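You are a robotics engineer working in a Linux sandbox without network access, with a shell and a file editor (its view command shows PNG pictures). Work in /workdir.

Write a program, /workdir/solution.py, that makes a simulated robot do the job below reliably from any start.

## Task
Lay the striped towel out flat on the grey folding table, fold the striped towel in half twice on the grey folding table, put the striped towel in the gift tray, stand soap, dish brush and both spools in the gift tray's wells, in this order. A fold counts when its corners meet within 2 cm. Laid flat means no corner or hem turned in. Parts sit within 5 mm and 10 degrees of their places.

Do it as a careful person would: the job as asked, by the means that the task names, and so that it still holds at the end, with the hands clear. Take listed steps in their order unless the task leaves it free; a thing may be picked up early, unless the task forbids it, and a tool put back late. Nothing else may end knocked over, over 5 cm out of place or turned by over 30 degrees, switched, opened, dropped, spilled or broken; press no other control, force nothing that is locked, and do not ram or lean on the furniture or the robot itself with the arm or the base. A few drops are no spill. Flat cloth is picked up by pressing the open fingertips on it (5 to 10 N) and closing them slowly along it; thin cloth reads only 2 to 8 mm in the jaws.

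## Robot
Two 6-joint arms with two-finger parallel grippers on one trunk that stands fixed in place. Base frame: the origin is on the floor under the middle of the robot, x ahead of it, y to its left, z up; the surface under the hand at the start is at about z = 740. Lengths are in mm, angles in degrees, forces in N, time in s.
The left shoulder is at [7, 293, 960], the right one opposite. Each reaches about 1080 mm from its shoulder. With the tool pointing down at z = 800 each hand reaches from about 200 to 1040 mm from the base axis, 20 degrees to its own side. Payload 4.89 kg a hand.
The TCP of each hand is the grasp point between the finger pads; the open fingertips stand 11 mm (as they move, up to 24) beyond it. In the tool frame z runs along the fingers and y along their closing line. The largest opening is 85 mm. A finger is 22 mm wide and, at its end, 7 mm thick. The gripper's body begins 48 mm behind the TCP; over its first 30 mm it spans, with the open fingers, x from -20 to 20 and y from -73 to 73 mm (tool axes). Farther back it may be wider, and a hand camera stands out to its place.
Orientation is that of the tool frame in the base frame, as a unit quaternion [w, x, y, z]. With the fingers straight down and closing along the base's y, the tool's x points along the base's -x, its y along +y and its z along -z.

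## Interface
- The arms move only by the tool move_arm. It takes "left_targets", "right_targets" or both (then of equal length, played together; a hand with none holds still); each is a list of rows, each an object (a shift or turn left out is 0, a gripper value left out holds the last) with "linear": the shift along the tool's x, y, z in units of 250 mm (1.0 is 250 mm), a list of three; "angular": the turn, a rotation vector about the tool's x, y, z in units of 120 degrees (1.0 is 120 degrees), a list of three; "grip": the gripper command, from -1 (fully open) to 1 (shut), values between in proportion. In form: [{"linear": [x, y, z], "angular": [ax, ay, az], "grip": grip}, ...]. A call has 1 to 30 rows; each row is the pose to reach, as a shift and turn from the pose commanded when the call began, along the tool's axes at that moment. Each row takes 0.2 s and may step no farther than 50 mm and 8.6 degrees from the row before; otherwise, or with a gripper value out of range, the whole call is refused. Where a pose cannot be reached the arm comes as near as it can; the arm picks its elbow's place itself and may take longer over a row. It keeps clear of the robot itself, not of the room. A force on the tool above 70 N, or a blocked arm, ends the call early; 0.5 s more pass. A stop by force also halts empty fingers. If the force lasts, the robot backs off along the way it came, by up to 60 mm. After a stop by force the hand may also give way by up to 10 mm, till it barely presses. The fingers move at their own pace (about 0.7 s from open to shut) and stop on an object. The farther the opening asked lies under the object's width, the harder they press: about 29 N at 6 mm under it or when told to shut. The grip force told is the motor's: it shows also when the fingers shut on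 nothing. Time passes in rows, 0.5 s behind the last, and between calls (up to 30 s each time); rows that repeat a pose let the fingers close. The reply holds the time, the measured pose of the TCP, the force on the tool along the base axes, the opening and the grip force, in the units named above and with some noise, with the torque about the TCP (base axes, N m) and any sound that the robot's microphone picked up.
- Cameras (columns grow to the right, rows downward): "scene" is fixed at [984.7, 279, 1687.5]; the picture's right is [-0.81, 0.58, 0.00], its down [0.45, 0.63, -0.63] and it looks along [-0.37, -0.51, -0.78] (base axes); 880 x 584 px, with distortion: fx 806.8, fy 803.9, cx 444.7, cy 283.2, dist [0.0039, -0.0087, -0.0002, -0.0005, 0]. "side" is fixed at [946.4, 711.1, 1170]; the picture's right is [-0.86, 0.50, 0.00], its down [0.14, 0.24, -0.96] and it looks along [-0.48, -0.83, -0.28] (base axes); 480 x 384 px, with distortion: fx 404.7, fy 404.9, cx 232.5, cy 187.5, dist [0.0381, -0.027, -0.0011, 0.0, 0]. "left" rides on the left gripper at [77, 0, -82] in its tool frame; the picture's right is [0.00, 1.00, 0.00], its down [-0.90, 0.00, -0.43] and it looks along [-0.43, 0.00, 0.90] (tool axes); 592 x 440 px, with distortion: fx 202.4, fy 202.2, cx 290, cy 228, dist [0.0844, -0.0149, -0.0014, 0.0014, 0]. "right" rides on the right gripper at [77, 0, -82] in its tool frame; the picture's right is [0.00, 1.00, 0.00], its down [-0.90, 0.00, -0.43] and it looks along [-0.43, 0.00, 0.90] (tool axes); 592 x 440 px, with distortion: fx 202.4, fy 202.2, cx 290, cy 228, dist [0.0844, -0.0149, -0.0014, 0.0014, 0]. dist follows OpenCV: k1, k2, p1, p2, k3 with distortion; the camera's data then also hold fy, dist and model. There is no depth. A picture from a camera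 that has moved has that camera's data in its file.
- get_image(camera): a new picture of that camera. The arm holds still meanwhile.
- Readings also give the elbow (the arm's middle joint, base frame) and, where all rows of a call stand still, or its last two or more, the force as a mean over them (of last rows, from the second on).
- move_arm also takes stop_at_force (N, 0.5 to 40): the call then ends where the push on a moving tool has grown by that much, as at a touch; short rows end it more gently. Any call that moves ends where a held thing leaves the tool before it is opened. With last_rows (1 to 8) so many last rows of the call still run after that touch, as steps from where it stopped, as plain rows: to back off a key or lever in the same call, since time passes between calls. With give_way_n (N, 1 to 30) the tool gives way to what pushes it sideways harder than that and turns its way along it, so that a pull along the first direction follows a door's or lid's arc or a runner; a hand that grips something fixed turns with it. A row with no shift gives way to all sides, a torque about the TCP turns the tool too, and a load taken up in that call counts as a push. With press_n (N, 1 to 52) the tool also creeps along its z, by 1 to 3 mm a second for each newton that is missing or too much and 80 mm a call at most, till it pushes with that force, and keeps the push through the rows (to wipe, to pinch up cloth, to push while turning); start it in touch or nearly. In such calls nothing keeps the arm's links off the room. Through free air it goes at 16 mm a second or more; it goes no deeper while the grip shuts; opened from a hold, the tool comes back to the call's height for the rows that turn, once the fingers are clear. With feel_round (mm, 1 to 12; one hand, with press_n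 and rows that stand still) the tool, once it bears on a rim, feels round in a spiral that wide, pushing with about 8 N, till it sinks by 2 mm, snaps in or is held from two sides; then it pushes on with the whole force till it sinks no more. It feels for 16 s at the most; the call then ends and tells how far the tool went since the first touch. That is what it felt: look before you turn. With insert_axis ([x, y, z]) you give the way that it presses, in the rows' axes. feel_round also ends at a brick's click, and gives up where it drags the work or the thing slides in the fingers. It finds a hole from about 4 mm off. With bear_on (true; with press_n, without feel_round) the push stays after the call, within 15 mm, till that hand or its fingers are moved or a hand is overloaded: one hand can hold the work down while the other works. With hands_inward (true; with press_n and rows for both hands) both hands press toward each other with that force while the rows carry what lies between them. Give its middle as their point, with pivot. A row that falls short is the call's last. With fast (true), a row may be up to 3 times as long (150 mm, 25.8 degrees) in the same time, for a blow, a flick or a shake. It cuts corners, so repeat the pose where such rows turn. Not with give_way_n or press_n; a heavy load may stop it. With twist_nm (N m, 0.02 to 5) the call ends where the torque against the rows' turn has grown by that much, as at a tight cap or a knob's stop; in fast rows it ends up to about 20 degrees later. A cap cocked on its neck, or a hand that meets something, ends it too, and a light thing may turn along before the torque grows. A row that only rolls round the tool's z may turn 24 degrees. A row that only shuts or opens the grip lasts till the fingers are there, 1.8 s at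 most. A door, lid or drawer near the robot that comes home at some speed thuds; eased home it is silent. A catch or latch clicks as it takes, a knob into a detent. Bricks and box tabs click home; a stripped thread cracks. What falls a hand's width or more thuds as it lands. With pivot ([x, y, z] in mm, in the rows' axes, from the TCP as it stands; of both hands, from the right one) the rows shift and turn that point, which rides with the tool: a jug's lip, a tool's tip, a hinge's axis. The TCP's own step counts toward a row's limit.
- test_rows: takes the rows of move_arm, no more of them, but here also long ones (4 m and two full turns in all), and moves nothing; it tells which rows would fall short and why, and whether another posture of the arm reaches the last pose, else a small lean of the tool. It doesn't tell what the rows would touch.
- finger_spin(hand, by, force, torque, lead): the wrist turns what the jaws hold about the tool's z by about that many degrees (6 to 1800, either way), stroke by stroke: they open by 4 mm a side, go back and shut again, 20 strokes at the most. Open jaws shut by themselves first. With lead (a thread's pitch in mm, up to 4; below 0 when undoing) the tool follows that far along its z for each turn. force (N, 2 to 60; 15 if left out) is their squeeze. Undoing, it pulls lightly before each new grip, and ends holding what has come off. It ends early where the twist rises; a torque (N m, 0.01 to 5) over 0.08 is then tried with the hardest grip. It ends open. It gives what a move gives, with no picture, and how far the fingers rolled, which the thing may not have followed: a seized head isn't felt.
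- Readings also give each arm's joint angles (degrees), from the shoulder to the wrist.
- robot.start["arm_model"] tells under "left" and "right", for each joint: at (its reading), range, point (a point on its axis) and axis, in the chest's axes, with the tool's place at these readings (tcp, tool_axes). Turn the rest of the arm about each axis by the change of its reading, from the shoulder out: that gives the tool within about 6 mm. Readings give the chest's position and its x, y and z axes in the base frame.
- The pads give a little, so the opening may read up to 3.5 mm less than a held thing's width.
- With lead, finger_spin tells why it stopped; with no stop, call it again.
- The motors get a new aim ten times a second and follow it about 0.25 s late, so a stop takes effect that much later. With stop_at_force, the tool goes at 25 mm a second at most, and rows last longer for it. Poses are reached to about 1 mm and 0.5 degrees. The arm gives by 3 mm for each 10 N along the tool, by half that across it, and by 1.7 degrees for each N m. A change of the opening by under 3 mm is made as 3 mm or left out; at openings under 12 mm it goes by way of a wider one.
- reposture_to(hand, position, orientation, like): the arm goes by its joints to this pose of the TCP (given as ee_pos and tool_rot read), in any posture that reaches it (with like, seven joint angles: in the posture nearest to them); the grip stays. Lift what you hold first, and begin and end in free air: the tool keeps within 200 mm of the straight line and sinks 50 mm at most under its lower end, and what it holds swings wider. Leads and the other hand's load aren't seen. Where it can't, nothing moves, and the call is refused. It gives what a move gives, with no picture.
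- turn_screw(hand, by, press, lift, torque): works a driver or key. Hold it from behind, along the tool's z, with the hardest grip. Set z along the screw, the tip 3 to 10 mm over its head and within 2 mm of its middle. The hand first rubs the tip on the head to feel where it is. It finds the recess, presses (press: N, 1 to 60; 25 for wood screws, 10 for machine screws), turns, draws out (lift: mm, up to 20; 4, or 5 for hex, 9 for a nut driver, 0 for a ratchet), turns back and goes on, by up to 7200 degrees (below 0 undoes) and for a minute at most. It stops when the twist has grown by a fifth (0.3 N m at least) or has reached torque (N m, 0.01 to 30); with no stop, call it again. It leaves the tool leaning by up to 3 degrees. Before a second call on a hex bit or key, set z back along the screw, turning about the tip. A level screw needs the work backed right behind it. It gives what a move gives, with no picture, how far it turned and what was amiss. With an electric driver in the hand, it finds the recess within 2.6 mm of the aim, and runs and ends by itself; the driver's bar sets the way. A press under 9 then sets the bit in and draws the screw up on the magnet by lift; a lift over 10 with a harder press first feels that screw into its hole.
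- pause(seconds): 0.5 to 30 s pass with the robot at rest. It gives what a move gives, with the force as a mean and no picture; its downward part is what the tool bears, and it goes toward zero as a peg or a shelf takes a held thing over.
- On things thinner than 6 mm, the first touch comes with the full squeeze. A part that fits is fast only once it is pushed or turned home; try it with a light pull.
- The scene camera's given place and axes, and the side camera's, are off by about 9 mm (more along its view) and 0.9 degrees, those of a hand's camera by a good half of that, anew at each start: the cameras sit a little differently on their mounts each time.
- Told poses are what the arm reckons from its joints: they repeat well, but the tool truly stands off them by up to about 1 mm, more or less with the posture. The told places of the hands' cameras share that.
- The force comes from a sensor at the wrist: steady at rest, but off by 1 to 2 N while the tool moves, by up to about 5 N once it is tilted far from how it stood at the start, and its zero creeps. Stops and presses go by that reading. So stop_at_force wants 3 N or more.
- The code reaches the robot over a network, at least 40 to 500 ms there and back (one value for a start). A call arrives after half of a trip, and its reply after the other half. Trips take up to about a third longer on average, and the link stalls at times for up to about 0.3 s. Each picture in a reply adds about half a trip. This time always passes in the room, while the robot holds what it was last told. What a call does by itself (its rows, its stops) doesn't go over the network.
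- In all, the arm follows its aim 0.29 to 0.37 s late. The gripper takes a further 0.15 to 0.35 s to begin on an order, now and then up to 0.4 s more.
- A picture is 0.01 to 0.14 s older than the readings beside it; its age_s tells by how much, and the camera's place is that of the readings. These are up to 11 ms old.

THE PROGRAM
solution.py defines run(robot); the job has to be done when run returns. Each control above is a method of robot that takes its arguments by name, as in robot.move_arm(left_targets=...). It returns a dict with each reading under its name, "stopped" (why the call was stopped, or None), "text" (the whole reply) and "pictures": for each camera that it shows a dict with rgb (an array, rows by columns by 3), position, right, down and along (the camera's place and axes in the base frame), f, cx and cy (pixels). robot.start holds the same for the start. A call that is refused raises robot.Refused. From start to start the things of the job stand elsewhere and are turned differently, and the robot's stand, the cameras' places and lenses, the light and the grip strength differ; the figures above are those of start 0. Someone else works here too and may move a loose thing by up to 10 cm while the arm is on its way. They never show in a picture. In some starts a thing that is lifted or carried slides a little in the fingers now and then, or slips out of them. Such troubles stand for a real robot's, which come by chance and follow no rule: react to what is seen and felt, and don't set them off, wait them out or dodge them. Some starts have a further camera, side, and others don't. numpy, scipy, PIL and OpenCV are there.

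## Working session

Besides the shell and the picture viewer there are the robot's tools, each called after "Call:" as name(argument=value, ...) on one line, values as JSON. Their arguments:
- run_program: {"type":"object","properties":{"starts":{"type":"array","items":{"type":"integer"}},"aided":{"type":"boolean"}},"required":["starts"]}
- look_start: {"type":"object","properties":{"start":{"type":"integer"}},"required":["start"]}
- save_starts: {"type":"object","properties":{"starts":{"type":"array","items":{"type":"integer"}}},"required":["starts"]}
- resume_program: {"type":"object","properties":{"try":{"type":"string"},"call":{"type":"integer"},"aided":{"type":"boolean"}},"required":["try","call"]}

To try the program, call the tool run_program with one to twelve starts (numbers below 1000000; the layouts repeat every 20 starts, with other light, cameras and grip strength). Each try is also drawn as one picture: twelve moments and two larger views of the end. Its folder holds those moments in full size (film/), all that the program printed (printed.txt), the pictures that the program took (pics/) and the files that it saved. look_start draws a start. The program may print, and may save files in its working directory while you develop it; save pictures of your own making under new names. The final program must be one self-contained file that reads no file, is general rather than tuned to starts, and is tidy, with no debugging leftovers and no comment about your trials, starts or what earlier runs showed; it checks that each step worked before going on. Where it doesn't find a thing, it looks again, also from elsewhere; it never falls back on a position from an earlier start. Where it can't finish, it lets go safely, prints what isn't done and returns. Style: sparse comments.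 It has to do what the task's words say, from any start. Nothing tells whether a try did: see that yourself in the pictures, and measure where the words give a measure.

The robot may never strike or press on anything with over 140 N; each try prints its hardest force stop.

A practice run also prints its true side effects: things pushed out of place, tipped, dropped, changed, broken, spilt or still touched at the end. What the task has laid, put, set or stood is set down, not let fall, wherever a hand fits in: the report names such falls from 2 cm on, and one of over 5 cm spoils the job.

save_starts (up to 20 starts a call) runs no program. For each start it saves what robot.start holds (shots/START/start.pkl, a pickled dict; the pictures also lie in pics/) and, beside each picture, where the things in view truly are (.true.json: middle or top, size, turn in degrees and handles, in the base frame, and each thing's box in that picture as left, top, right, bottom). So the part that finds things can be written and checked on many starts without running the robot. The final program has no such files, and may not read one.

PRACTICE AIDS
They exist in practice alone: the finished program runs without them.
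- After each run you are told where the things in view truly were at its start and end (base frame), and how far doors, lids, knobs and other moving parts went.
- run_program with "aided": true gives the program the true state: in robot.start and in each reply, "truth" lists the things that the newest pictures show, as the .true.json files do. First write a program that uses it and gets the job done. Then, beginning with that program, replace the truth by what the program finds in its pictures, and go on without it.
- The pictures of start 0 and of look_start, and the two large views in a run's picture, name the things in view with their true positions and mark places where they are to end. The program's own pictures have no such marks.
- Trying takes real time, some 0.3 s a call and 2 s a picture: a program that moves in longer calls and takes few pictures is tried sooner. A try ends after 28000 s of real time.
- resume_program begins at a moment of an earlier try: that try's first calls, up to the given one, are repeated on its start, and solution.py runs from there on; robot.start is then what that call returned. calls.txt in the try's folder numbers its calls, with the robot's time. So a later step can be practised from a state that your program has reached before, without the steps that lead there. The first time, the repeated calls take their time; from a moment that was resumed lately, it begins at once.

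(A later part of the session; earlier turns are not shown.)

```bash
cd /workdir && cat src/50_towel.py
```

```text
LONG, WIDE = 392.0, 263.0
BANDS = [(0, 9)] + [(a + 63.4 * k, b + 63.4 * k) for k in range(4) for a, b in ((23, 32), (40.5, 44.5))] + [(254.5, 263)]


def stripes(v, hem):
    """How blue the towel is at v mm from a hem; hem 0 has the wide stripe next to it."""
    v = WIDE - v if hem else v
    return sum(np.clip(0.5 + np.minimum(v - a, b - v) / 3, 0, 1) for a, b in BANDS)


def disc(radius):
    return cv2.getStructuringElement(cv2.MORPH_ELLIPSE, (2 * int(radius) + 1,) * 2)


class Corner:
    """A corner of the towel: `along` runs down its hem, `inward` across the stripes; `hem` tells the two hems apart."""

    def __init__(self, xy, along, inward, hem=None, score=0.0):
        self.xy, self.along, self.inward, self.hem, self.score = xy, along, inward, hem, score
        self.whole = False

    def at(self, u, v):
        return self.xy + np.multiply.outer(u, self.along) + np.multiply.outer(v, self.inward)

    def shifted(self, by):
        return Corner(self.xy + by, self.along, self.inward, self.hem, self.score)


class Cloth:
    """The towel as the views show it from above."""

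    def __init__(self, views, centre, half, keep_out=None, step=1.5, level=TABLE + 2):
        self.grid = grid = Grid(centre, half, step)
        points = grid.points(level)
        colour, detail, best = np.zeros((*grid.shape, 3), np.float32), np.zeros(grid.shape), np.zeros(grid.shape)
        for view in views:
            values, seen = view.sample(view.log, points)
            seen = cv2.erode(np.uint8(seen), disc(7 / step)) > 0
            if seen.any():
                cool = values[seen][:, 2] - values[seen][:, 0]
                values -= np.median(values[seen][cool > np.percentile(cool, 75) - 0.25], axis=0)
                grey = values[..., :2].mean(2)
                fine = cv2.GaussianBlur(np.abs(cv2.GaussianBlur(grey, (0, 0), 0.9 / step) - cv2.GaussianBlur(grey, (0, 0), 2.2 / step)), (0, 0), 2 / step)
                nearness = seen / np.linalg.norm(points - view.pose()[0], axis=2)
                better = nearness > best
                colour[better], best[better] = values[better], nearness[better]
                detail[better] = fine[better] / (np.percentile(fine[seen], 25) + 1e-3)
        self.seen, self.colour = best > 0, colour
        usable = self.seen if keep_out is None else self.seen & ~keep_out(points)
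        tint = cv2.GaussianBlur(colour[..., 2] - colour[..., 0], (0, 0), 0.8 / step)
        ground = cv2.blur(cv2.morphologyEx(np.maximum(tint, -0.1), cv2.MORPH_OPEN, disc(12 / step)), (9, 9))
        blue = (tint - np.minimum(ground, 0.2)) * (colour[..., 2] > -1.3)
        full = np.clip(0.8 * cv2.dilate(blue, disc(15 / step)), 0.3, 0.9)
        blue = np.clip((blue - 0.06) / (full - 0.06), 0, 1) * usable
        lines = cv2.morphologyEx(np.uint8(blue > 0.55), cv2.MORPH_OPEN, np.ones((2, 2)))
        lines &= np.uint8(ndimage.binary_dilation(cv2.erode(lines, disc(14 / step)), iterations=int(30 / step)) == 0)
        labels, count = ndimage.label(cv2.dilate(lines, disc(30 / step)))
        near = labels == 1 + np.argmax(ndimage.sum(lines, labels, range(1, count + 1))) if count else labels > 0
        self.blue, self.lines = blue * near, lines * near
        wood = cv2.morphologyEx(np.uint8(tint < -0.4), cv2.MORPH_OPEN, disc(8 / step))
        outline = (detail > 3.5) & (cv2.dilate(np.uint8(near), disc(22 / step)) > cv2.dilate(wood, disc(12 / step))) & usable
        body = ndimage.binary_fill_holes(cv2.morphologyEx(np.uint8(outline), cv2.MORPH_CLOSE, disc(6 / step)))
        body = cv2.dilate(cv2.erode(np.uint8(body), disc(12 / step)), disc(6 / step))
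        labels, _ = ndimage.label(body | cv2.morphologyEx(self.lines, cv2.MORPH_CLOSE, disc(9 / step)))
        self.mask = ndimage.binary_fill_holes(np.isin(labels, labels[self.lines > 0]))
        self.points = grid.xy(np.argwhere(self.mask))
        self.area = cv2.morphologyEx(np.uint8(self.mask), cv2.MORPH_CLOSE, disc(29 / step), borderValue=0).sum() * step ** 2
        rim = cv2.dilate(np.uint8(self.mask), disc(6 / step)) > 0
        self.whole = self.area > 4000 and self.seen[rim].all() and not (rim[[0, -1]].any() or rim[:, [0, -1]].any())

    def value(self, image, xy):
        return ndimage.map_coordinates(np.float32(image), np.moveaxis(self.grid.cell(xy), -1, 0), order=1)

    def corners(self):
        """Corners that lie open, best first, found by the pattern of stripe ends."""
        def pattern(u, v, hem):
            return np.clip(0.5 + u / 3, 0, 1) * stripes(v, hem)

        def likeness(x, hem, flip):
            corner = Corner(x[:2], x[4] * heading(x[2]), x[5] * flip * heading(x[2] + 90 + x[3]), hem)
            return corner, self.value(smooth, corner.at(u, v)).ravel()

        if not self.lines.any():
            return []
        rows, columns = (slice(max(i.min() - 12, 0), i.max() + 12, 2) for i in np.nonzero(self.lines))
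        smooth = cv2.GaussianBlur(np.float32(self.blue), (0, 0), 1 / self.grid.step)
        coarse = cv2.GaussianBlur(smooth, (0, 0), 1.5 / self.grid.step)[rows, columns]
        cells = np.moveaxis(np.indices((49, 49)) - 24, 0, -1) * 2 * self.grid.step
        seeds = []
        for flip, angle in product((1, -1), range(0, 360, 10)):
            u, v = cells @ heading(angle), cells @ heading(angle + 90) * flip
            inside = np.float32((u > -14) & (u < 34) & (v > -14) & (v < 54))
            total, square = (cv2.filter2D(m, -1, inside, borderType=cv2.BORDER_CONSTANT) for m in (coarse, coarse ** 2))
            spread = np.sqrt(np.maximum(square - total ** 2 / inside.sum(), 0) + 3)
            for hem in (0, 1):
                kernel = pattern(u, v, hem) * inside
                kernel = np.float32(unit(kernel - kernel.sum() / inside.sum() * inside))
                score = cv2.filter2D(coarse, -1, kernel, borderType=cv2.BORDER_CONSTANT) / spread
                for i, j in np.argwhere((score == cv2.dilate(score, np.ones((9, 9)))) & (score > 0.5)):
                    seeds.append((score[i, j], self.grid.xy((rows.start + 2 * i, columns.start + 2 * j)), angle, hem, flip))
        u, v = np.meshgrid(np.arange(-14, 34, 2.0), np.arange(-14, 54, 1.5))
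        found, tried = [], []
        for _, xy, angle, hem, flip in sorted(seeds, key=lambda s: -s[0]):
            if len(tried) < 40 and not any(length(xy - t[0]) < 14 and abs(wrap(angle - t[1])) < 25 and t[2:] == (hem, flip) for t in tried):
                tried.append((xy, angle, hem, flip))
                wanted = pattern(u, v, hem).ravel()
                x = least_squares(lambda x: np.r_[likeness(np.r_[x[:4], 1, x[4]], hem, flip)[1] - wanted, x[3] / 15, (x[4] - 1) * 12],
                                  vec(*xy, angle, 0, 1), x_scale=(1, 1, 2, 2, 0.02), diff_step=None, max_nfev=12).x
                corner, seen = likeness(np.r_[x[:4], 1, x[4]], hem, flip)
                beyond = self.value(self.mask, corner.at(u, v)[(u < -7) | (v < -7)]).mean()
                corner.score = unit(seen - seen.mean()) @ unit(wanted - wanted.mean()) - abs(x[3]) / 300 - 0.08 * beyond
                corner.whole = corner.score > 0.88 and self.value(self.blue, corner.at(*np.mgrid[2:9, 2:7])).mean() > 0.7
                corner.inward = unit(corner.inward)
                found.append(corner)
        found.sort(key=lambda c: -c.score)
        return [c for i, c in enumerate(found) if all(length(c.xy - d.xy) > 25 for d in found[:i])]

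    def top_corner(self, guess, reach=30):
        """The corner of the uppermost layer near a guess, told by its stripes alone, as lower layers may stand out."""
        def likeness(corner, u, v):
            weight = np.exp(-v / 70) * self.value(self.seen, corner.at(u, v))
            pair = [self.value(self.blue, corner.at(u, v)), np.clip(0.5 + u / 3, 0, 1) * stripes(v, corner.hem)]
            a, b = (unit((weight * (p - (weight * p).sum() / (weight.sum() + 1))).ravel()) for p in pair)
            return a @ b

        best, shifts = guess, np.arange(-reach, reach + 0.1, 0.5)
        inner, end = np.mgrid[18:45:4, 11:112], np.mgrid[-12:26, 11:56:1.5]
        for _ in range(2):
            best = max((Corner(best.at(0, k), best.along, best.inward, hem) for k in shifts for hem in (0, 1) if guess.hem in (hem, None)),
                       key=lambda c: likeness(c, *inner))
            best = max((best.shifted(k * best.along) for k in shifts), key=lambda c: likeness(c, *end))
            shifts = shifts[np.abs(shifts) < 6]
        best = max((best.shifted(k * best.inward) for k in shifts / 2), key=lambda c: likeness(c, *np.mgrid[4:26, 11:56:0.5]))
        best.score = likeness(best, *end)
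        return best

    def hem_end(self, corner):
        """Follows the hem from a corner; gives the place where it ends and how long it was."""
        p, angle, trail = corner.at(12, 4.5), bearing(corner.along), []
        side = np.sign(corner.along[0] * corner.inward[1] - corner.along[1] * corner.inward[0])
        ahead, turns = np.arange(4, 17, 3)[:, None], np.arange(-24, 25, 4)
        while len(trail) < (LONG - 12) / 6:
            fits = []
            for t in turns:
                line, across = p + ahead * heading(angle + t), heading(angle + t + 90)
                middle = np.mean([self.value(self.blue, line + k * across) for k in (-2, 0, 2)])
                fits.append((middle - 0.25 * self.value(self.blue, line + 10 * side * across).mean() - abs(t) / 250, t, middle))
            _, t, middle = max(fits)
            if middle < 0.35:
                break
            p, angle = p + 6 * heading(angle + t), angle + 0.6 * t
            trail.append(p)
        if len(trail) < 10:
            return None, 0
        along = unit(trail[-10] - trail[-2])
        inward = side * vec(along[1], -along[0])
        return Corner(trail[-1] - 4.5 * inward - 6 * along, along, inward, corner.hem), 18 + 6 * len(trail)

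    def tips(self):
        """The points of the outline that stick out, the sharpest first."""
        mask = np.float32(self.mask)
        around = disc(45 / self.grid.step).astype(np.float32)
        crowd = cv2.filter2D(mask, -1, around / around.sum(), borderType=cv2.BORDER_CONSTANT)
        edge = np.argwhere(self.mask & (cv2.erode(np.uint8(self.mask), disc(1)) == 0))
        xy, blue = self.grid.xy(edge), cv2.dilate(self.lines, disc(5 / self.grid.step))
        far = np.linalg.norm(xy - self.points.mean(0), axis=1)
        tips = []
        for i in np.argsort(crowd[tuple(edge.T)] - 0.25 * far / far.max() - 0.05 * blue[tuple(edge.T)]):
            if len(tips) < 6 and all(length(xy[i] - t) > 70 for t in tips):
                tips.append(xy[i])
        return tips

    def spot(self, tip, opening, way=None):
        """The place and closing line nearest the tip at which both fingertips come down on cloth."""
        near = self.points[np.linalg.norm(self.points - tip, axis=1) < 75][::3]
        best = (np.inf, None, None)
        for angle in range(0, 180, 15) if len(near) else ():
            d, across = heading(angle), heading(angle + 90)
            pads = [np.mean([self.value(self.mask, near + s * (opening / 2 + 8) * d + k * across) for k in (-9, -4, 0, 4, 9)], axis=0) for s in (-1, 1)]
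            cost = np.linalg.norm(near - tip, axis=1) + 60 * (1 - np.minimum(*pads)) + 1000 * (np.minimum(*pads) < 0.55)
            cost += 0 if way is None else 30 * (1 - abs(d @ way))
            if cost.min() < min(best[0], 1000):
                best = cost.min(), near[cost.argmin()], d if way is None or d @ way > 0 else -d
        return best[1:]

    def sheet(self):
        """Where the four corners belong, a hem's pair first, if the towel lies nearly open with its stripes along y."""
        if self.area < 0.86 * LONG * WIDE:
            return None
        pack = Pack(self)
        u = (pack.low[0] + pack.high[0]) / 2
        near, far = np.median([pack.extent(1, u + k) for k in (-120, -60, 0, 60, 120)], axis=0)
        if abs(pack.high[0] - pack.low[0] - LONG) < 40 and abs(far - near - WIDE) < 25 and abs(pack.along[0]) < 0.35:
            return pack.at(u + LONG / 2 * vec(-1, 1, 1, -1), (near + far) / 2 + WIDE / 2 * vec(1, 1, -1, -1))


class Pack:
    """The folded towel, measured along its stripes (u, which grows with y) and across them (v, which grows with x)."""

    def __init__(self, cloth):
        def sharpness(angle):
            counts = np.bincount(np.int32(xy @ heading(angle - 90) + 2000))
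            return (ndimage.gaussian_filter1d(np.float32(counts), 1.5) ** 2).sum()

        self.cloth, xy = cloth, cloth.grid.xy(np.argwhere(cloth.lines))
        angle = max(range(0, 180, 2), key=sharpness)
        angle = max(angle + np.arange(-2, 2, 0.25), key=sharpness)
        self.along, self.across = heading(angle), heading(angle - 90)
        self.uv = np.c_[xy @ self.along, xy @ self.across]
        self.low, self.high = np.percentile(self.uv, (0.3, 99.7), axis=0)
        self.size, self.middle = self.high - self.low, self.at(*(self.low + self.high) / 2)

    def at(self, u, v):
        return np.multiply.outer(u, self.along) + np.multiply.outer(v, self.across)

    def extent(self, axis, at, half=12):
        """The outermost blue along an axis, in the strip at a place on the other axis."""
        strip = self.uv[np.abs(self.uv[:, 1 - axis] - at) < half, axis]
        return np.percentile(strip, (0.5, 99.5)) if len(strip) else vec(0, 0)

    def corner(self, left, far):
        along = -self.along if left else self.along
        u = (self.low, self.high)[left][0]
        return Corner(self.at(u, self.extent(1, u + 14 * along @ self.along)[far]), along, -self.across if far else self.across)

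    def crease(self):
        """The v of the far side of a packet whose hems lie toward the robot."""
        middle = Corner(self.at(self.high[0] - 60, self.low[1]), -self.along, self.across)
        return self.cloth.top_corner(middle, 20).xy @ self.across + 133
```

```bash
cd /workdir && cat src/60_job.py
```

```text
class Job:
    def __init__(self, robot):
        self.rig = Rig(robot)

    def survey_room(self):
        """Finds the tray, calibrates both hand cameras on it, and finds the wall and the table's near edge."""
        rig = self.rig
        views = [View(rig.state["pictures"][h], h, rig.mounts) for h in HANDS if h in rig.state.get("pictures", {})]
        sights = [Tray.sight(v) for v in views]
        for hand, x, y in (("right", 520, -300), ("left", 560, 0), ("right", 700, -300), ("left", 560, 300)):
            if max((s[1] for s in sights), default=0) > 0.65:
                break
            rig.travel(**{hand: pose((x, y, 1060), opening=85)})
            views.append(rig.look(hand))
            sights.append(Tray.sight(views[-1]))
        self.tray, fit = max(sights, key=lambda s: s[1])
        if fit < 0.5:
            raise Trouble("the gift tray was not found")
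        for attempt in range(3):
            middle = self.tray.world(vec(35, 0, Tray.PLATE))
            plans = [("right", 300, 0, (0, 0)), ("right", 230, 0, (-20, 10)), ("right", 250, 80, (0, 20)), ("right", 230, 140, (-15, 5)),
                     ("left", 300, 0, (0, 25)), ("left", 270, 80, (-10, 35)), ("left", 250, -70, (-15, 20))]
            for hand, distance, yaw, lean in plans:
                views.append(rig.look_at(middle, [(hand, distance + k, yaw, np.add(lean, (-k / 5, k / 3))) for k in (0, 25, 50)]))
            rig.travel(left=pose(at_height(middle[:2] + (60, 370), 1020), opening=85), right=pose(at_height(middle[:2] - (60, 0), 1060), opening=85))
            views = [v for v in views if v] + [rig.look(h) for h in HANDS]
            tray, fit = self.tray.refine(views, rig.mounts)
            if fit > 0.7:
                self.tray = tray
                break
            self.tray, views = Tray.sight(views[-1])[0], []
            rig.mounts.update({h: np.zeros(6) for h in HANDS})
        else:
            raise Trouble("the cameras could not be checked against the tray")
        x, y = self.tray.place[:2]
        rig.wall = y - 128 - self.step_in(views, (x + 50, y - 140), -Y, 450, 150, 1)
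        self.edge = x - 127 - self.step_in(views, (x - 135, y + 150), -X, 250, 250, -1)
        rig.back = self.edge + 690
        self.middle = vec(np.clip(560, self.edge + 200, self.edge + 330), y + 126 + LONG / 2 + 65)

    def find_tray(self, views):
        """Follows the tray, which may have been pushed."""
        tray, fit = self.tray.refine(views, reaches=(8, 5, 3, 2.5))
        self.note("tray %s %.2f" % (tray.place - self.tray.place, fit))
        if fit < 0.45:
            tray, fit = max((Tray.sight(v)[0].refine(views) for v in views), key=lambda f: f[1])
        if fit > 0.45:
            self.tray = tray

    @staticmethod
    def step_in(views, origin, way, far, wide, sign):
        """How far from the origin, along the way, a straight line crosses at which the table turns brighter (sign 1) or darker."""
        points = at_height(origin, TABLE) + np.arange(0, far, 2)[:, None, None] * way + np.arange(-wide, wide, 4)[:, None] * np.cross(way, Z)
        rises = []
        for view in views:
            values, seen = view.sample(view.log.mean(2), points)
            rises.append(np.where(seen[6:] & seen[:-6], sign * (values[6:] - values[:-6]), np.nan))
        rises = np.ma.masked_invalid(np.hstack(rises))
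        return 2 * np.argmax(np.ma.median(rises, axis=1).filled(0) * (rises.count(1) > 40)) + 6

    def off_table(self, points):
        return (points[..., 0] < self.edge - 10) | (points[..., 1] < self.tray.place[1] - 110)

    def see_towel(self, near=None, hands=HANDS):
        """Looks with the given hands, and again from elsewhere until all of the towel shows."""
        rig, views = self.rig, []
        centre, cloth = self.middle if near is None else near, None
        for shift in ((0, 0), (0, 0), (-130, 0), (130, 0), (0, 200), (0, -200)):
            for k in (1, 0.9, 0.8, 0.6, 0.4):
                x, y = k * (centre + shift) + (1 - k) * vec(500, 0)
                goals = {h: pose((x + 35, y + SIDE[h] * 120 * (len(hands) - 1), 1010), opening=85) for h in hands}
                if rig.clearance(goals, skip=1) > 10:
                    rig.travel(**goals)
                    views += [rig.look(h) for h in hands]
                    break
            cloth = Cloth(views, self.middle - (0, 35), vec(380, 495), self.off_table)
            if cloth.whole or (len(hands) == 1 and cloth.area > 4000):
                break
            if cloth.area > 1000:
                centre = (cloth.points.min(0) + cloth.points.max(0)) / 2
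        if cloth.area < 4000:
            raise Trouble("the striped towel was not found")
        cloth.views = views
        return cloth

    def pinch(self, grasps, force=8, thick=False):
        """Presses the open fingertips on the cloth and closes them; grasps map hands to (pose, slide while closing)."""
        rig = self.rig
        rig.must({h: pose(at_height(p, TABLE + tip_reach(p[6]) + (16 if thick else 7)), p[3], p[4:6], p[6]) for h, (p, _) in grasps.items()}, pace=30)
        rig.move({h: moved(rig.aim[h]) for h in grasps}, hold=7 if thick else 3, press_n=force)
        rig.move(*({h: moved(rig.aim[h], at_height(np.multiply(t, slide), (tip_reach(w) - tip_reach(p[6])) / 2), w)
                    for h, (p, slide) in grasps.items() for w in [(1 - t) * p[6]]} for t in (0.25, 0.5, 0.75, 1, 1)), press_n=force)
        return all(rig.width(h) > 0.8 for h in grasps)

    def stroke(self, places, shifts, force=5):
        """Presses the shut fingertips on the cloth at two places and slides them by the shifts; a hand with none pins the cloth."""
        rig, options = self.rig, []
        for order, turned in product(((0, 1), (1, 0)), product((0, 60, -60), repeat=2)):
            start = {h: pose(at_height(places[i], TABLE + tip_reach(0) + 7), yaw, opening=0) for h, i, yaw in zip(HANDS, order, turned)}
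            end = {h: moved(start[h], at_height(shifts[i], 0)) for h, i in zip(HANDS, order)}
            options.append((min(rig.clearance(start, end, skip=1, enough=0), 25) - sum(map(abs, turned)) / 30, order, start))
            if options[-1][0] > 20:
                break
        room, order, start = max(options, key=lambda o: o[0])
        if room < 0 or min(self.tray.distance(np.add(places, shifts))) < 20:
            return False
        rig.travel(TABLE + 70, **{h: moved(p, 30 * Z, 0) for h, p in start.items()})
        rig.must(start, pace=30)
        sliding = {h: at_height(shifts[i], 0) for h, i in zip(HANDS, order) if length(shifts[i])}
        for h in set(HANDS) - set(sliding):
            rig.move({h: moved(rig.aim[h])}, hold=5, press_n=16, bear_on=True)
        rig.move({h: moved(rig.aim[h]) for h in sliding}, hold=3, press_n=force)
        rig.move({h: moved(rig.aim[h], shift) for h, shift in sliding.items()}, pace=8, hold=1, press_n=force)
        rig.move({h: moved(rig.aim[h], 45 * Z) for h in HANDS}, pace=25)
        return True

    def let_go(self, hands=HANDS):
        rig = self.rig
        rig.grip(**{h: max(50, rig.aim[h][6]) for h in hands})
        rig.move({h: moved(rig.aim[h], Z * max(0, TABLE + 130 - rig.aim[h][2])) for h in hands})

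    def grasp_poses(self, xy, yaws, opening):
        if max(self.tray.distance(xy) - 8, self.tray.depth_in_bay(xy)) < opening / 2 + 14 or xy[0] < self.edge + 25:
            return []
        return [pose(at_height(xy, TABLE + 40), yaw, opening=opening) for yaw in sorted(yaws, key=abs) if abs(yaw) < 215]

    def hang_out(self, places, skip=0, opening=44, force=9):
        """Hangs the towel from one of the places (point, closing line) and draws it out, so that its farthest corner trails."""
        rig = self.rig
        for k in range(0, 90, 15):
            x, start = max(520, self.edge + 135) - k, max(self.tray.place[1] + 165, -90) + k
            top = pose((x, start, 1250))
            if rig.clearance({"left": moved(top, 12 * Z), "right": rig.HOME["right"]}, skip=1) > 5:
                break
        options = []
        for xy, way in places:
            for grasp in self.grasp_poses(xy, bearing(way) + vec(-270, -90, 90, 270), opening) if xy is not None else ():
                if rig.clearance({"left": grasp, "right": rig.HOME["right"]}, {"left": top}, skip=1, enough=5) > 5:
                    options.append(grasp)
                    break
        if not options:
            raise Trouble("no part of the towel can be reached")
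        grasp = options[skip % len(options)]
        rig.travel(left=moved(grasp, 60 * Z, opening), right=rig.HOME["right"])
        if not self.pinch({"left": (grasp, (0, 0))}, force, thick=True):
            return False
        rise = moved(rig.aim["left"], 140 * Z)
        if rig.move({"left": rise}, {"left": top}, pace=40, hold=4) or rig.width("left") < 0.8:
            return False
        path = [{"left": pose((x, start + ahead, z))} for ahead, z in ((15, 1215), (150, 1150), (530, TABLE + 105))]
        return not rig.move(*path, pace=36) and rig.width("left") > 0.8

    def take_trailing_tip(self):
        rig = self.rig
        held = rig.at("left")[:2]
        cloth, beyond = self.see_towel(held - (0, 350), ["right"]), held + (0, 150)
        tip = cloth.points[np.linalg.norm(cloth.points - beyond, axis=1).argmax()]
        corners = [c for c in cloth.corners() if c.score > 0.84 and length(c.xy - beyond) > length(tip - beyond) - 40]
        self.note("trailing", cloth, corners)
        xy, way = cloth.spot(corners[0].xy if corners else tip, 44, unit(held - tip))
        for grasp in self.grasp_poses(xy, [wrap(bearing(way) - 90)], 44) if xy is not None else ():
            if rig.clearance({"right": moved(grasp, 90 * Z, 44)}, {"right": grasp}, enough=5) > 5:
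                rig.must({"right": moved(grasp, 90 * Z, 44)})
                return self.pinch({"right": (grasp, 22 * way)}, thick=True)

    def take_pair(self, cloth, ends):
        """Pinches a hem at both ends; gives the side, along x, on which the towel will hang from the hands."""
        rig, options = self.rig, []
        places = [(c.at(37, 10), c.along) if c.score else cloth.spot(c.at(25, 8), 40, c.along) for c in ends]
        if any(xy is None for xy, _ in places):
            return 0
        for order in ((0, 1), (1, 0)):
            choices = []
            for h, i in zip(HANDS, order):
                xy, way = places[i]
                yaw = wrap(bearing(way) + 90 * SIDE[h])
                choices.append(self.grasp_poses(xy, [yaw, yaw - 360 * np.sign(yaw)], 40))
            for pair in product(*choices):
                grasps = dict(zip(HANDS, pair))
                span = length(pair[0][:2] - pair[1][:2]) - 45
                room = rig.clearance(grasps, {h: moved(p, 100 * Z) for h, p in grasps.items()}, self.holding(span, self.middle, 1040), skip=1, enough=5)
                if room > 5:
                    options.append((abs(pair[0][3]) + abs(pair[1][3]) - 3 * min(room, 30), order, grasps))
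        if not options:
            return 0
        _, order, grasps = min(options, key=lambda o: o[0])
        rig.travel(**{h: moved(p, 60 * Z, 40) for h, p in grasps.items()})
        if not self.pinch({h: (grasps[h], 20 * places[i][1]) for h, i in zip(HANDS, order)}, thick=not ends[1].score):
            return 0
        yaw = grasps[HANDS[order.index(0)]][3]
        return np.sign(ends[0].inward @ heading(yaw))

    @staticmethod
    def holding(span, xy, z, lean=0):
        return {h: pose((xy[0], xy[1] + SIDE[h] * span / 2, z), 0, (lean, 0)) for h in HANDS}

    def stretch_and_lay(self, side, across=False, over=False):
        """Draws the towel taut between the hands and drags it down so that it trails to the given side; gives the span."""
        rig = self.rig
        span = length(rig.at("left")[:2] - rig.at("right")[:2]) - 5
        x, y = self.middle + (0, 30 * across)
        if rig.move({h: moved(rig.aim[h], Z * max(0, TABLE + 125 - rig.aim[h][2])) for h in HANDS}, self.holding(span, (x, y), 1045), pace=36):
            return 0
        if "force" not in str(rig.move(self.holding(480, (x, y), 1045), pace=5, stop_at_force=3.5)) or min(map(rig.width, HANDS)) < 0.8:
            return 0
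        span = rig.at("left")[1] - rig.at("right")[1] - 4
        self.note("span %.0f" % span)
        y = max(y, self.tray.place[1] + 126 + span / 2 + 95)
        end = x - side * (WIDE / 2 - 20)
        for run, lean in ((390, 0), (390, -12), (390, -24), (340, -24), (280, -24)):
            path = [self.holding(span, (max(end + side * run * k, 270), y), z, lean * k)
                    for k, z in ((1, 1015), (0.62, 955), (0.08, TABLE + 72), (0, TABLE + 62))]
            if rig.clearance(*path, enough=0) > 0:
                break
        if rig.move(path[0], pace=30, hold=2) or rig.move(*path[1:], pace=30):
            return 0
        if over:
            rig.move(self.holding(span - 20, (end - side * 25, y), TABLE + 40), pace=12)
            return span
        # The last bit goes back and inward, which sweeps the hanging corners out from under the hem.
        if rig.move(self.holding(span - 50, (end + side * 12, y), TABLE + 29), pace=12):
            return 0
        rig.move({h: moved(rig.aim[h]) for h in HANDS}, hold=4, press_n=6)
        spread = ((0, 8, 12), (0, 16, 24), (0, 24, 36), (0, 30, 46), (8, 37, 46), (15, 44, 46), (22, 50, 46), (27, 53, 46))
        rig.move(*({h: moved(rig.aim[h], vec(-side * back, SIDE[h] * out, tip_reach(w) - tip_reach(0)), w) for h in HANDS}
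                   for back, out, w in spread), press_n=6)
        return span

    def flatten(self):
        """Hangs the towel by a hem and lays it down again until it lies flat; gives its corners."""
        rig, hung, stalls, best, last, narrow = self.rig, 0, 0, 0, None, 0
        for attempt in range(40):
            cloth, under = self.see_towel(), False
            ring = cloth.sheet()
            self.note("flatten %d %.2f" % (attempt, cloth.area / LONG / WIDE), cloth, cloth.corners())
            if ring is not None:
                ring, under = self.smooth(ring, 4 + attempt / 6)
                if ring is not None:
                    return ring
                cloth = self.see_towel()
            corners, under = cloth.corners(), under or narrow > 1
            stalls, best = (0, cloth.area) if cloth.area > 1.04 * best else (stalls + 1, best)
            good = [c for c in corners if c.score > 0.85]
            pairs = [(a.score + b.score + length(a.xy - b.xy) / LONG + 0.2 * (a.whole + b.whole), (a, b))
                     for a, b in combinations(good, 2) if a.hem == b.hem and 190 < length(a.xy - b.xy) < LONG + 20]
            for corner in good:
                end, run = cloth.hem_end(corner)
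                if run > 290:
                    pairs.append((corner.score + 0.7 + run / LONG, (corner, end)))
            side = 0
            for _, ends in sorted(pairs, key=lambda p: 0.05 * (p[1][0].hem == last) - p[0]) if stalls < 2 + 4 * (best > 0.85 * LONG * WIDE) else ():
< truncated lines 252-282 >
...aces as seen from close above; None where no hand gets there."""
        rig, found = self.rig, [None] * len(places)
        for pair in np.argsort([p[0] for p in places]).reshape(-1, 2):
            hands = dict(zip(HANDS, sorted(pair, key=lambda i: -places[i][1])))
            goals = {h: rig.view_pose(h, at_height(places[i], level), 165) for h, i in hands.items()}
            if rig.clearance(goals, skip=1) > 15:
                rig.travel(TABLE + 60, **goals)
                views = {i: rig.look(h) for h, i in hands.items()}
            else:
                views = {i: rig.look_at(at_height(places[i], level), [(k, 165, 0, (lean, 0)) for lean in (0, -20, 20) for k in (h, HANDS[h == "left"])])
                         for h, i in hands.items()}
            for i, view in views.items():
                found[i] = view and Cloth([view], places[i], 100, step=1, level=level)
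        return found

    def smooth(self, sheet, slack):
        """Strokes the open towel flat and square; gives its corners or None, and whether a corner is caught under it."""
        full, ring = np.linalg.norm(sheet[:, None] - sheet, axis=2), sheet
        cuts, shortfalls = np.full(4, np.inf), np.full((4, 4), np.inf)
        for _ in range(10):
            cloths = self.close_ups(ring)
            seen = [cloth and next((c for c in cloth.corners() if c.score > 0.8 and length(c.xy - p) < 45 and c.inward @ (sheet.mean(0) - p) > 60), None)
                    for cloth, p in zip(cloths, sheet)]
            whole = [i for i, c in enumerate(seen) if c and c.whole]
            if None in cloths or not whole:
                break
            sheet = sheet + np.median([seen[i].xy - sheet[i] for i in whole], axis=0)
            ring = np.array([c.xy if i in whole else p for i, (c, p) in enumerate(zip(seen, sheet))])
            short = full - np.linalg.norm(ring[:, None] - ring, axis=2)
            self.note("smooth %s whole %s" % (short[np.triu_indices(4, 1)].round(), whole))
            inner = ring + 12 * np.array([unit(sheet.mean(0) - p) for p in ring])
            if len(whole) < 4:
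                gaps = {i: min(cloths[i].points - ring[i], key=length, default=vec(99, 0)) for i in set(range(4)) - set(whole)}
                i, cut = max(gaps.items(), key=lambda g: length(g[1]))
                self.note("flap %d %s" % (i, cut))
                if length(cut) > min(36, 0.75 * cuts[i] - 1):
                    return None, cuts[i] < np.inf
                cuts[i] = length(cut)
                way = unit(cut + (inner[i] - ring[i]) / 2)
                flap = (2 * length(cut) + 8) * way
                done = self.stroke([ring[i] + flap, ring[i] + 240 * unit(way + unit(inner[i] - ring[i]))], [-flap - 4 * way, vec(0, 0)], 4)
            elif short.max() > slack:
                pair = np.unravel_index(short.argmax(), short.shape)
                if short.max() > 0.8 * shortfalls[pair]:
                    return None, short.max() > 12
                shortfalls[pair] = short.max()
                apart = (short.max() / 2 + 6) * unit(ring[pair[0]] - ring[pair[1]])
                done = self.stroke(inner[list(pair)], [apart, -apart])
            else:
                pack = Pack(self.see_towel())
                widths = [np.ptp(pack.extent(1, u)) - WIDE for u in np.linspace(pack.low[0] + 25, pack.high[0] - 25, 9)]
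                lengths = [np.ptp(pack.extent(0, v, 32)) - LONG for v in np.linspace(pack.low[1] + 45, pack.high[1] - 45, 4)]
                self.note("edges %s %s" % (np.round(widths), np.round(lengths)))
                return ring if min(widths) > -10 and min(lengths) > -16 else None, False
            if not done:
                break
        return None, False

    def see_pack(self, near, level, keep_out=None, seek=True):
        """The folded towel from straight above; it is sought if it does not lie near the place."""
        for attempt in range(3):
            view = self.rig.look_at(at_height(near, level), [(h, 290, 0, (lean, 0)) for lean in (0, -20) for h in HANDS[::-1]])
            cloth = view and Cloth([view], near, 220, keep_out or self.off_table, 1, level)
            pack = Pack(cloth) if cloth and cloth.area > 4000 else None
            if not seek or (pack and length(pack.middle - near) < 25):
                break
            points = (cloth if pack else self.see_towel()).points
            near = (points.min(0) + points.max(0)) / 2
        return pack

    @staticmethod
    def lay_path(hold, end, toward, hang, drag, lean, floor=TABLE):
        """Poses that lift a towel which hangs by `hang`, drag it down along `toward` and end at `end`."""
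        middle, across = np.mean([p[:2] for p in hold.values()], axis=0), vec(-toward[1], toward[0])
        spin = wrap(4 * (bearing(toward) - next(iter(hold.values()))[3])) / 4
        path = [{h: pose(at_height(p, floor + hang + 60), p[3]) for h, p in hold.items()}]
        for back, height, tilt in ((hang + drag + 35, hang + 55, 0), (hang + drag - 55, hang + 10, 0.2), (30, 52, 0.9), (0, 35, 1)):
            path.append({h: pose(at_height(end - back * toward + (turn(Z, spin)[:2, :2] @ (p[:2] - middle) @ across) * across, floor + height),
                                 p[3] + spin, tilt * lean * toward) for h, p in hold.items()})
        return path

    def fold_long(self, ring, opening=38):
        """Pinches the middle line, lifts the towel so that its halves hang together, and lays it over; gives where it lies."""
        rig, options, toward, line = self.rig, [], -Y[:2], unit(ring[2:].mean(0) - ring[:2].mean(0))
        places = [ring[:2].mean(0) + 15 * line, ring[2:].mean(0) - 15 * line]
        for hands, x, shift, *turns in product(permutations(HANDS), (620, 570), (0, 40), (0, -180, 180), (0, -180, 180)):
            hold = {h: pose(at_height(p, TABLE + 40), wrap(2 * bearing(line)) / 2 + t, opening=opening) for h, p, t in zip(hands, places, turns)}
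            centre = vec(max(x, self.middle[0]), self.middle[1] + shift)
            path = self.lay_path(hold, centre + (LONG / 4 - 7) * toward, toward, (LONG - opening) / 2 + 5, 55, 40)
            path.append({h: moved(p, -45 * axes_of(p)[:, 2]) for h, p in path[-1].items()})
            room = rig.clearance(hold, *path, skip=1, enough=3)
            cost = 620 - x + shift + sum(abs(p[3]) for p in hold.values())
            options.append((min(room, 30) - cost / 20 if room > 3 else -np.inf, hold, path, centre))
        room, hold, path, centre = max(options, key=lambda o: o[0])
        if room > -np.inf and min(self.tray.distance(places)) > opening / 2 + 15:
            rig.travel(**{h: moved(p, 50 * Z, opening) for h, p in hold.items()})
            if self.pinch({h: (p, (0, 0)) for h, p in hold.items()}):
                if not rig.move(*path[:2], pace=25, hold=3) and min(map(rig.width, HANDS)) > 0.8 and not rig.move(*path[2:-1], pace=22):
                    rig.grip(left=24, right=24)
                    rig.move(path[-1], pace=15)
        self.put_down()
        return centre

    def pat(self, corner, floor=TABLE):
        """Presses down a corner that has curled up from being pinched."""
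        rig, yaw = self.rig, wrap(2 * bearing(corner.along) + 180) / 2
        over, on = (pose(at_height(corner.at(16, v), floor + tip_reach(14) + z), yaw, opening=14) for v, z in ((22, 30), (7, 11)))
        hand = next((h for h in HANDS if rig.clearance({h: on, HANDS[h == "left"]: rig.HOME[HANDS[h == "left"]]}, skip=1) > 5), None)
        if hand:
            rig.travel(floor + 75, **{hand: over})
            rig.must({hand: on}, pace=8)
            rig.move({hand: on}, hold=4, press_n=12)
            rig.move({hand: moved(rig.aim[hand], 60 * Z)})

    def top_corner(self, guess, level, reach=30, keep_out=None):
        view = self.rig.look_at(at_height(guess.at(10, 10), level), [(h, 165, 0, (lean, 0)) for lean in (0, -20, 20) for h in HANDS])
        if not view:
            raise Trouble("a corner of the towel is out of sight")
        corner = Cloth([view], guess.at(20, 40), 100, keep_out, 1, level).top_corner(guess, reach)
        self.note("top", mark=corner)
        return corner

    def turn_over(self, loose, goals, seen, wider):
        """Turns loose corners over onto their goals; gives how far the pinch has drawn the towel, told by the corner `seen`."""
        rig, openings = self.rig, {"left": 23 + wider, "right": 32 + wider}
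        grasps = {h: pose(at_height(c.at(12, 2.5 + openings[h] / 2), TABLE + 40), bearing(c.along), opening=openings[h]) for h, c in loose.items()}

        def arc(shift, lean):
            ends = {h: pose(at_height(goals[h].at(12, 21 + 5 * (h == "right")) + shift, TABLE + 40), bearing(goals[h].along)) for h in loose}
            height = min(100, 0.42 * max(length(ends[h][:2] - p[:2]) for h, p in grasps.items()))
            return [{h: tipped(at_height(p, TABLE + z), p[3], -tilt * lean * goals[h].inward) for h in loose for p in [grasps[h] + k * (ends[h] - grasps[h])]}
                    for k, z, tilt in ((0.14, 45, 0), (0.3, 0.85 * height, 0.1), (0.45, height, 0.3), (0.75, 15 + 0.6 * height, 0.75), (1, 26, 1))]

        idle = {h: rig.HOME[h] for h in HANDS if h not in loose}
        lean = next((k for k in (50, 42, 34) if rig.clearance({**idle, **grasps}, *arc(0, k), skip=1, enough=3) > 3), None)
        if not lean:
            raise Trouble("the towel cannot be folded where it lies")
        rig.travel(TABLE + 90, **idle, **{h: moved(p, 50 * Z, p[6]) for h, p in grasps.items()})
        shift, path = vec(0, 0), arc(0, lean)
        held = self.pinch({h: (p, (0, 0)) for h, p in grasps.items()}, 6, thick=True)
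        self.note("pinched")
        if held and not rig.move(*path[:3], pace=18):
            now = Cloth([rig.look(min(loose))], seen.at(20, 40), 100, step=1, level=TABLE + 9).top_corner(seen, 20)
            self.note("flight", mark=now)
            shift = (now.xy - seen.xy) * (now.score > 0.55)
            rig.move(*arc(shift, lean)[3:], pace=15, hold=1)
        elif held:
            rig.move(*path[1::-1], {h: moved(p, -6 * Z) for h, p in grasps.items()}, pace=18)
        rig.grip(**{h: 24 for h in loose})
        back = {h: moved(rig.aim[h], -30 * axes_of(rig.aim[h])[:, 2]) for h in loose}
        rig.move(back, pace=10)
        rig.move({h: pose(at_height(p[:2] + 25 * goals[h].inward, TABLE + 125), p[3]) for h, p in back.items()})
        self.note("turned")
        return shift

    def fold_across(self, pack):
        """Turns the far half onto the near one, first the upper layer and then the lower; gives the packet if its corners meet."""
        goals = {"left": self.top_corner(pack.corner(1, 0), TABLE + 5), "right": pack.corner(0, 0)}
        loose, seen, laid, misses = {"left": pack.corner(1, 1), "right": pack.corner(0, 1)}, goals["left"], [vec(0, 0)], 0
        for _ in range(6):
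            loose = {h: self.top_corner(c, TABLE + 5, 10) for h, c in loose.items()}
            shift = self.turn_over(loose, goals, seen, 3 * misses)
            goals, seen = {h: c.shifted(shift) for h, c in goals.items()}, seen.shifted(shift)
            if "left" in loose:
                self.pat(goals["left"])
            pack, before = self.see_pack((goals["left"].at(98, 90) + goals["right"].at(98, 90)) / 2, TABLE + 8, seek=False), loose
            if not pack:
                return None
            found = [c for c in pack.cloth.corners() if c.score > 0.8 and c.hem != goals["left"].hem and c.inward @ goals["left"].inward < 0.2
                     and all(length(c.xy - goal.xy) > 60 for goal in goals.values())]
            loose = {HANDS[int(c.along @ goals["left"].along < 0)]: c for c in found[::-1]}
            self.note("loose %s" % {h: (c.xy, c.score) for h, c in loose.items()})
            misses += all(h in loose and length(loose[h].xy - c.xy) < 30 for h, c in before.items())
            seen = self.top_corner(Corner(goals["left"].xy, seen.along, seen.inward), TABLE + 12)
            laid.append(seen.xy - goals["left"].xy)
            if not loose:
                spread = max(length(a - b) for a in laid for b in laid)
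                self.note("fold2 %s spread %.1f size %s" % (np.round(laid).tolist(), spread, pack.size))
                return pack if seen.score > 0.6 and spread < 13 and np.all(np.abs(pack.size - (197, 133)) < 15) else None

    def stow(self, pack, grip=63):
        """Takes the packet by its last crease, with one finger of each hand on it and one beside it, and lays it in the bay."""
        rig, opening, inward, toward = self.rig, grip + 10, -pack.across, self.tray.turn[:2, 0]
        crease = pack.crease()
        hold = {h: pose(at_height(pack.at(u, crease - grip + opening / 2), TABLE + 40), bearing(-inward) - 90 * SIDE[h], opening=opening)
                for h, u in (("left", pack.high[0] - 22), ("right", pack.low[0] + 24))}
        held = {h: moved(p, at_height(opening / 2 * inward, 0)) for h, p in hold.items()}
        for drag, lean in product(self.drags, (0, 12, 24, -12)):
            path = self.lay_path(held, self.tray.bay() + (69 - grip) * toward, toward, 139 - grip, drag, 0, Tray.FLOOR)
            path = [{h: moved(p, rise * Z) + pose(0 * Z, 0, k * lean * toward, 0) for h, p in path[i].items()}
                    for i, rise, k in ((0, 30, 0), (1, 30, 1), (1, 14, 1), (2, 10, 0.8), (3, 0, 0.1), (4, 0, 0))]
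            if rig.clearance(hold, *path, skip=1, enough=0) > 0 and rig.clearance({"left": moved(path[1]["left"], 15 * X)}, skip=1) > -np.inf:
                break
        else:
            return
        self.note("stow drag %d lean %d" % (drag, lean))
        rig.travel(**{h: moved(p, 50 * Z, opening) for h, p in hold.items()})
        if self.pinch({h: (p, opening / 2 * inward) for h, p in hold.items()}, thick=True):
            self.note("stow pinched")
            if not (rig.move(path[0], pace=25, hold=3) or self.note("stow up") or rig.move(*path[1:3], pace=30, hold=3) or rig.move(*path[3:], pace=22)):
                rig.move({h: moved(rig.aim[h]) for h in HANDS}, hold=5, press_n=6)
                self.note("stow down")
                rig.move(*({h: moved(rig.aim[h], at_height(w / 2 * toward, tip_reach(w) - tip_reach(0)), w) for h in HANDS}
                           for w in np.linspace(16, grip - 4, 4)), press_n=6)
                rig.move({h: moved(rig.aim[h], 90 * Z) for h in HANDS})
        self.put_down()

    def put_down(self):
        """Lowers whatever cloth the hands still hold, opens them and lifts them clear."""
        rig = self.rig
        holding = [h for h in HANDS if rig.aim[h][6] < 12 and rig.width(h) > 0.8 and rig.aim[h][2] > TABLE + 70]
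        if holding:
            rig.move({h: moved(rig.aim[h], (TABLE + 70 - rig.aim[h][2]) * Z) for h in holding}, pace=35)
        self.let_go()

    def see_bay(self):
        return self.see_pack(self.tray.bay(), TABLE + 15, lambda points: self.tray.depth_in_bay(points) < -25, False)

    def note(self, *a, **k):
        pass
```

```bash
cd /workdir && sed -n 250,284p src/60_job.py; cat src/70_wells.py
```

```text
            side = 0
            for _, ends in sorted(pairs, key=lambda p: 0.05 * (p[1][0].hem == last) - p[0]) if stalls < 2 + 4 * (best > 0.85 * LONG * WIDE) else ():
                side = self.take_pair(cloth, ends)
                if side or rig.aim["left"][6] == 0:
                    self.note("pair %s %s side %d under %d" % (ends[0].xy, ends[1].xy, side, under))
                    last = ends[0].hem
                    break
            if side:
                # Cloth that is tucked under the towel comes free when the towel is turned over.
                span = self.stretch_and_lay(-side if under else side, over=under)
                narrow = narrow + 1 if span < 275 and best > 0.7 * LONG * WIDE and not under else 0
            elif rig.aim["left"][6] > 0:
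                places = [(c.at(32, 15), c.along) for c in corners if c.score > 0.86]
                places += [cloth.spot(tip, 44) for tip in (*cloth.tips(), cloth.points.mean(0))]
                if self.hang_out(places, hung // 2) and self.take_trailing_tip():
                    self.stretch_and_lay(1, across=True)
                hung, stalls, best, last, narrow = hung + 1, 0, 0, None, 0
            self.put_down()
        raise Trouble("the towel could not be laid flat")

    def unfold(self, pack):
        """Opens a folded towel: a small, light pinch at its open corner takes the top layer alone."""
        for force in (3, 5, 8):
            hung = self.hang_out([(pack.at(*pack.high - (36, 28)), pack.along)], 0, 30, force)
            self.note("unfold %d w%.1f" % (force, self.rig.width("left")))
            if hung and self.take_trailing_tip():
                self.stretch_and_lay(1, across=True)
            self.put_down()
            if hung:
                return

    def close_ups(self, places, level=TABLE + 2):
        """The cloth round each of the places as seen from close above; None where no hand gets there."""
        rig, found = self.rig, [None] * len(places)
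        for pair in np.argsort([p[0] for p in places]).reshape(-1, 2):
def grip_pose(kind, foot, yaw, lean, opening=np.nan):
    """The hand's pose on a part that stands at `foot`; the wrist leans toward its camera, so the pads stay upright."""
    hand = pose(foot + (kind.grip + 8 + 0.16 * abs(lean)) * Z, yaw, lean * heading(yaw + 180), opening)
    return moved(hand, (8 - tip_reach(2 * kind.radius)) * axes_of(hand)[:, 2], opening)


class Wells:
    """Stands the parts in the tray's wells with the right hand."""

    def __init__(self, job):
        self.job, self.rig = job, job.rig
        self.tried, self.felt, self.seated = [False] * 4, [0] * 4, [None] * 4

    def survey(self, count):
        """Checks the wells and gives the loose parts; each count looks from other places."""
        rig, job, views = self.rig, self.job, []
        places = [(330, -200), (190, -20), (50, -190), (-130, -60)] if count % 2 else [(-110, -180), (30, -30), (170, -190), (310, -50)]
        for xy in sorted(places, reverse=bool(rig.at("right")[0] > job.tray.place[0] + 50)):
            options = [("right", 330 - 40 * (count % 2), -25 * (count % 3), lean) for lean in ((0, 0), (0, 12), (-15, 12), (-28, 20))]
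            views.append(rig.look_at(job.tray.world(at_height(xy, TABLE)), options))
        views = [v for v in views if v]
        job.find_tray(views)
        for i, kind in enumerate(KINDS):
            part = self.in_well(i)
            shows = self.felt[i] and Part(kind.above(Tray.PLATE - Tray.FLOOR), part.middle).fit(views, (X, Y, Z), (2, 1.5, 1)).score > 0.17
            self.seated[i] = part if shows or self.felt[i] > 1 else None
        loose = []
        for kind in dict.fromkeys(KINDS):
            missing = sum(k is kind and not p for k, p in zip(KINDS, self.seated))
            loose += find_parts(kind, missing, views, job.tray, [p for p in self.seated if p] + loose)
        return loose

    def in_well(self, index):
        return Part(KINDS[index], at_height(self.job.tray.well(index), Tray.FLOOR + KINDS[index].height / 2))

    def obstacles(self, others):
        """Spheres round the other parts, and round the tray with the towel in it."""
        xy = np.mgrid[-112:113:16, -112:113:16].reshape(2, -1).T
        top = np.where((np.abs(xy - Tray.BAY[0]) < Tray.BAY[1] - 12).all(1), TABLE + 36, Tray.RIM - 3 * (xy[:, 0] > 50))
        return np.vstack([p.spheres() for p in others] or [np.zeros((1, 4))]), np.c_[self.job.tray.world(np.c_[xy, top - 13]), np.full(len(xy), 13)]

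    def grasps(self, part):
        """Ways to take a part, the best first: the pose on it, and the yaw and lean that the hand has with the part upright."""
        kind, wide = part.kind, 2 * part.kind.radius + 16
        if part.upright:
            ways = sorted(product(range(-180, 91, 30), (0, 10, 20, 30, 40, -15, -30)), key=lambda w: abs(w[0] + 90) / 6 + abs(w[1]) + 15 * (w[1] < 0))
            return [(grip_pose(kind, part.foot, yaw, lean, wide), yaw, lean) for yaw, lean in ways]
        ways = []
        for lean, end, spin in product((40, 50, 30), (1, -1)[:1 + (kind is SPOOL)], (0, -360, 360)):
            yaw = bearing(end * part.axis) + spin
            hand = pose(part.middle + end * (kind.grip + 8 + 0.16 * lean - kind.height / 2) * part.axis, yaw, (90 - lean) * heading(yaw))
            if abs(yaw + 45) < 200:
                ways.append((moved(hand, (8 - tip_reach(2 * kind.radius)) * axes_of(hand)[:, 2], wide), yaw, lean))
        return ways

    def route(self, part, well, yaw, lean, before, parts, tray):
        """The poses from over the part's place to over the well, as low as there is room."""
        rig, kind, frame = self.rig, part.kind, self.job.tray
        ends = [end for end in (-90, -60, -120, -30, -150, 0, 90)
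                if rig.clearance({"right": grip_pose(kind, at_height(well, Tray.FLOOR), end, lean, 2 * kind.radius + 10)}, things=parts, skip=1) > 10]
        beside, corner = vec(185, frame.local(well)[1]), vec(170, -175)
        for height, vias, end in product((34, 48, 82), ([], [beside], [corner, beside], [(-170, -170), corner, beside]), ends[:2]):
            feet = [at_height(p, max(TABLE + height, part.foot[2] + 8)) for p in (part.middle, *(frame.world((*v, 0)) for v in vias), well)]
            passed = np.vstack([np.linspace(a, b, 2 + int(length(b - a) / 15)) for a, b in zip(feet, feet[1:])])
            body = Part(kind, kind.height / 2 * Z).spheres()
            if gap((body + np.pad(passed, ((0, 0), (0, 1)))[:, None]).reshape(-1, 4), np.vstack([parts, tray])) > 3:
                poses = [grip_pose(kind, foot, a, lean) for foot, a in zip(feet, np.linspace(yaw, end, len(feet)))]
                if rig.clearance(*before, *({"right": p} for p in poses), things=parts, skip=1, enough=6) > 6:
                    return poses

    def plan(self, part, well, others):
        """The poses over the part and on it, the way to the well and the hand's lean."""
        parts, tray = self.obstacles(others)
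        things = np.vstack([parts, tray]) if self.job.tray.distance(part.middle) else parts
        for need in (12, 5):
            for grasp, yaw, lean in self.grasps(part):
                above = moved(grasp, -75 * axes_of(grasp)[:, 2], grasp[6])
                if self.rig.clearance({"right": grasp}, {"right": above}, things=things, skip=1, enough=need) > need:
                    rise = [] if part.upright else [moved(grasp, 45 * Z)]
                    poses = self.route(part, well, yaw, lean, [{"right": p} for p in (grasp, *rise)], parts, tray)
                    if poses:
                        return above, grasp, rise + poses, lean

    def holds(self, kind):
        return abs(self.rig.width("right") - 2 * kind.radius + 2) < 4

    def carry(self, part, index, others, unseen=False):
        """Takes a part to its well, or back if it does not go in; says whether it went down to the well's floor."""
        rig, job, kind = self.rig, self.job, part.kind
        for _ in range(3):
            plan = self.plan(part, job.tray.well(index), others)
            if not plan:
                return False
            above, grasp, route, lean = plan
            rig.travel(TABLE + 115, right=above)
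            seen = part if unseen else part.fit([rig.look("right")])
            job.note("close %s %.2f y%d l%d" % (seen.middle - part.middle, seen.score, grasp[3], lean), part=seen)
            if seen.score < 0.6 and not unseen:
                return False
            shift, part = seen.middle - part.middle, seen
            if length(shift) < 5:
                break
        above, grasp, route[0] = (moved(p, shift, p[6]) for p in (above, grasp, route[0]))
        rig.must({"right": above}, {"right": moved(above, (grasp - above)[:3] * 0.15)})
        if rig.move({"right": grasp}, pace=10, stop_at_force=6):
            rig.move({"right": above})
            return False
        rig.grip(right=2 * kind.radius - 12)
        job.note("gripped %.1f" % rig.width("right"), part=part)
        done = self.holds(kind) and not rig.move({"right": route[0]}, pace=12) and self.deliver(kind, index, route, lean)
        self.release(kind)
        return done

    def deliver(self, kind, index, route, lean):
        rig, job = self.rig, self.job
        if rig.move(*({"right": p} for p in route[1:]), pace=20, hold=1) or not self.holds(kind):
            return False
        tray, fit = job.tray.refine([rig.look("right")], reaches=(6, 4, 2.5, 2))
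        job.note("hover %s %.2f" % (tray.place - job.tray.place, fit), kind=kind, foot=rig.at("right") - grip_pose(kind, 0 * Z, route[-1][3], lean)[:3])
        if fit > 0.35 and length(tray.place - job.tray.place) < 8:
            job.tray = tray
        seat = grip_pose(kind, at_height(job.tray.well(index), Tray.FLOOR), route[-1][3], lean)
        self.tried[index] = True
        rig.must({"right": moved(seat, (route[-1][2] - seat[2]) * Z)}, hold=1)
        rig.move({"right": moved(seat, -3 * Z)}, pace=3, stop_at_force=4)
        job.note("down %s" % (rig.at("right") - seat[:3]))
        if rig.at("right")[2] > seat[2] + 4:
            rig.move({"right": moved(rig.aim["right"])}, hold=2, press_n=8, feel_round=5, insert_axis=(-rig.axes("right")[2]).tolist())
            job.note("felt %s %s" % (rig.at("right") - seat[:3], rig.state["text"].split("chest axes")[1][60:400]))
        if rig.at("right")[2] > seat[2] + 4 and self.holds(kind):
            rig.move(*({"right": p} for p in route[::-1] if np.allclose(length(p[4:6]), abs(lean))), pace=15)
            return False
        return self.holds(kind)

    def release(self, kind):
        """Lowers a part that is still held until it stands, then opens and lifts the hand."""
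        rig = self.rig
        if self.holds(kind) and rig.force("right")[2] < 2:
            rig.move({"right": moved(rig.aim["right"], (TABLE + 28 - rig.aim["right"][2]) * Z)}, pace=4, stop_at_force=4)
        rig.grip(right=2 * kind.radius + 10)
        rig.move({"right": moved(rig.aim["right"], 25 * Z)}, {"right": moved(rig.aim["right"], 80 * Z)}, pace=15)

    def fill(self):
        stalls = 0
        for count in range(24):
            loose = self.survey(count)
            self.job.note("survey %s %s" % ([bool(p) for p in self.seated], [(p.kind.name, p.middle.round().tolist(), round(float(p.score), 2)) for p in loose]))
            if all(self.seated):
                return
            index = next(i for i in (0, 1, 3, 2) if not self.seated[i])
            parts = sorted((p for p in loose if p.kind is KINDS[index]), key=lambda p: -p.middle[0])
            # A part that shows nowhere else may be stuck in its well.
            unseen = not parts and self.tried[index] and stalls % 2 == 1
            part = self.in_well(index) if unseen else parts[stalls % len(parts)] if parts else None
            done = bool(part) and self.carry(part, index, [p for p in self.seated + loose if p and p is not part], unseen)
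            self.felt[index] += done and (unseen or not self.felt[index])
            stalls = 0 if done else stalls + 1
        raise Trouble("not all parts could be stood in their wells")
```

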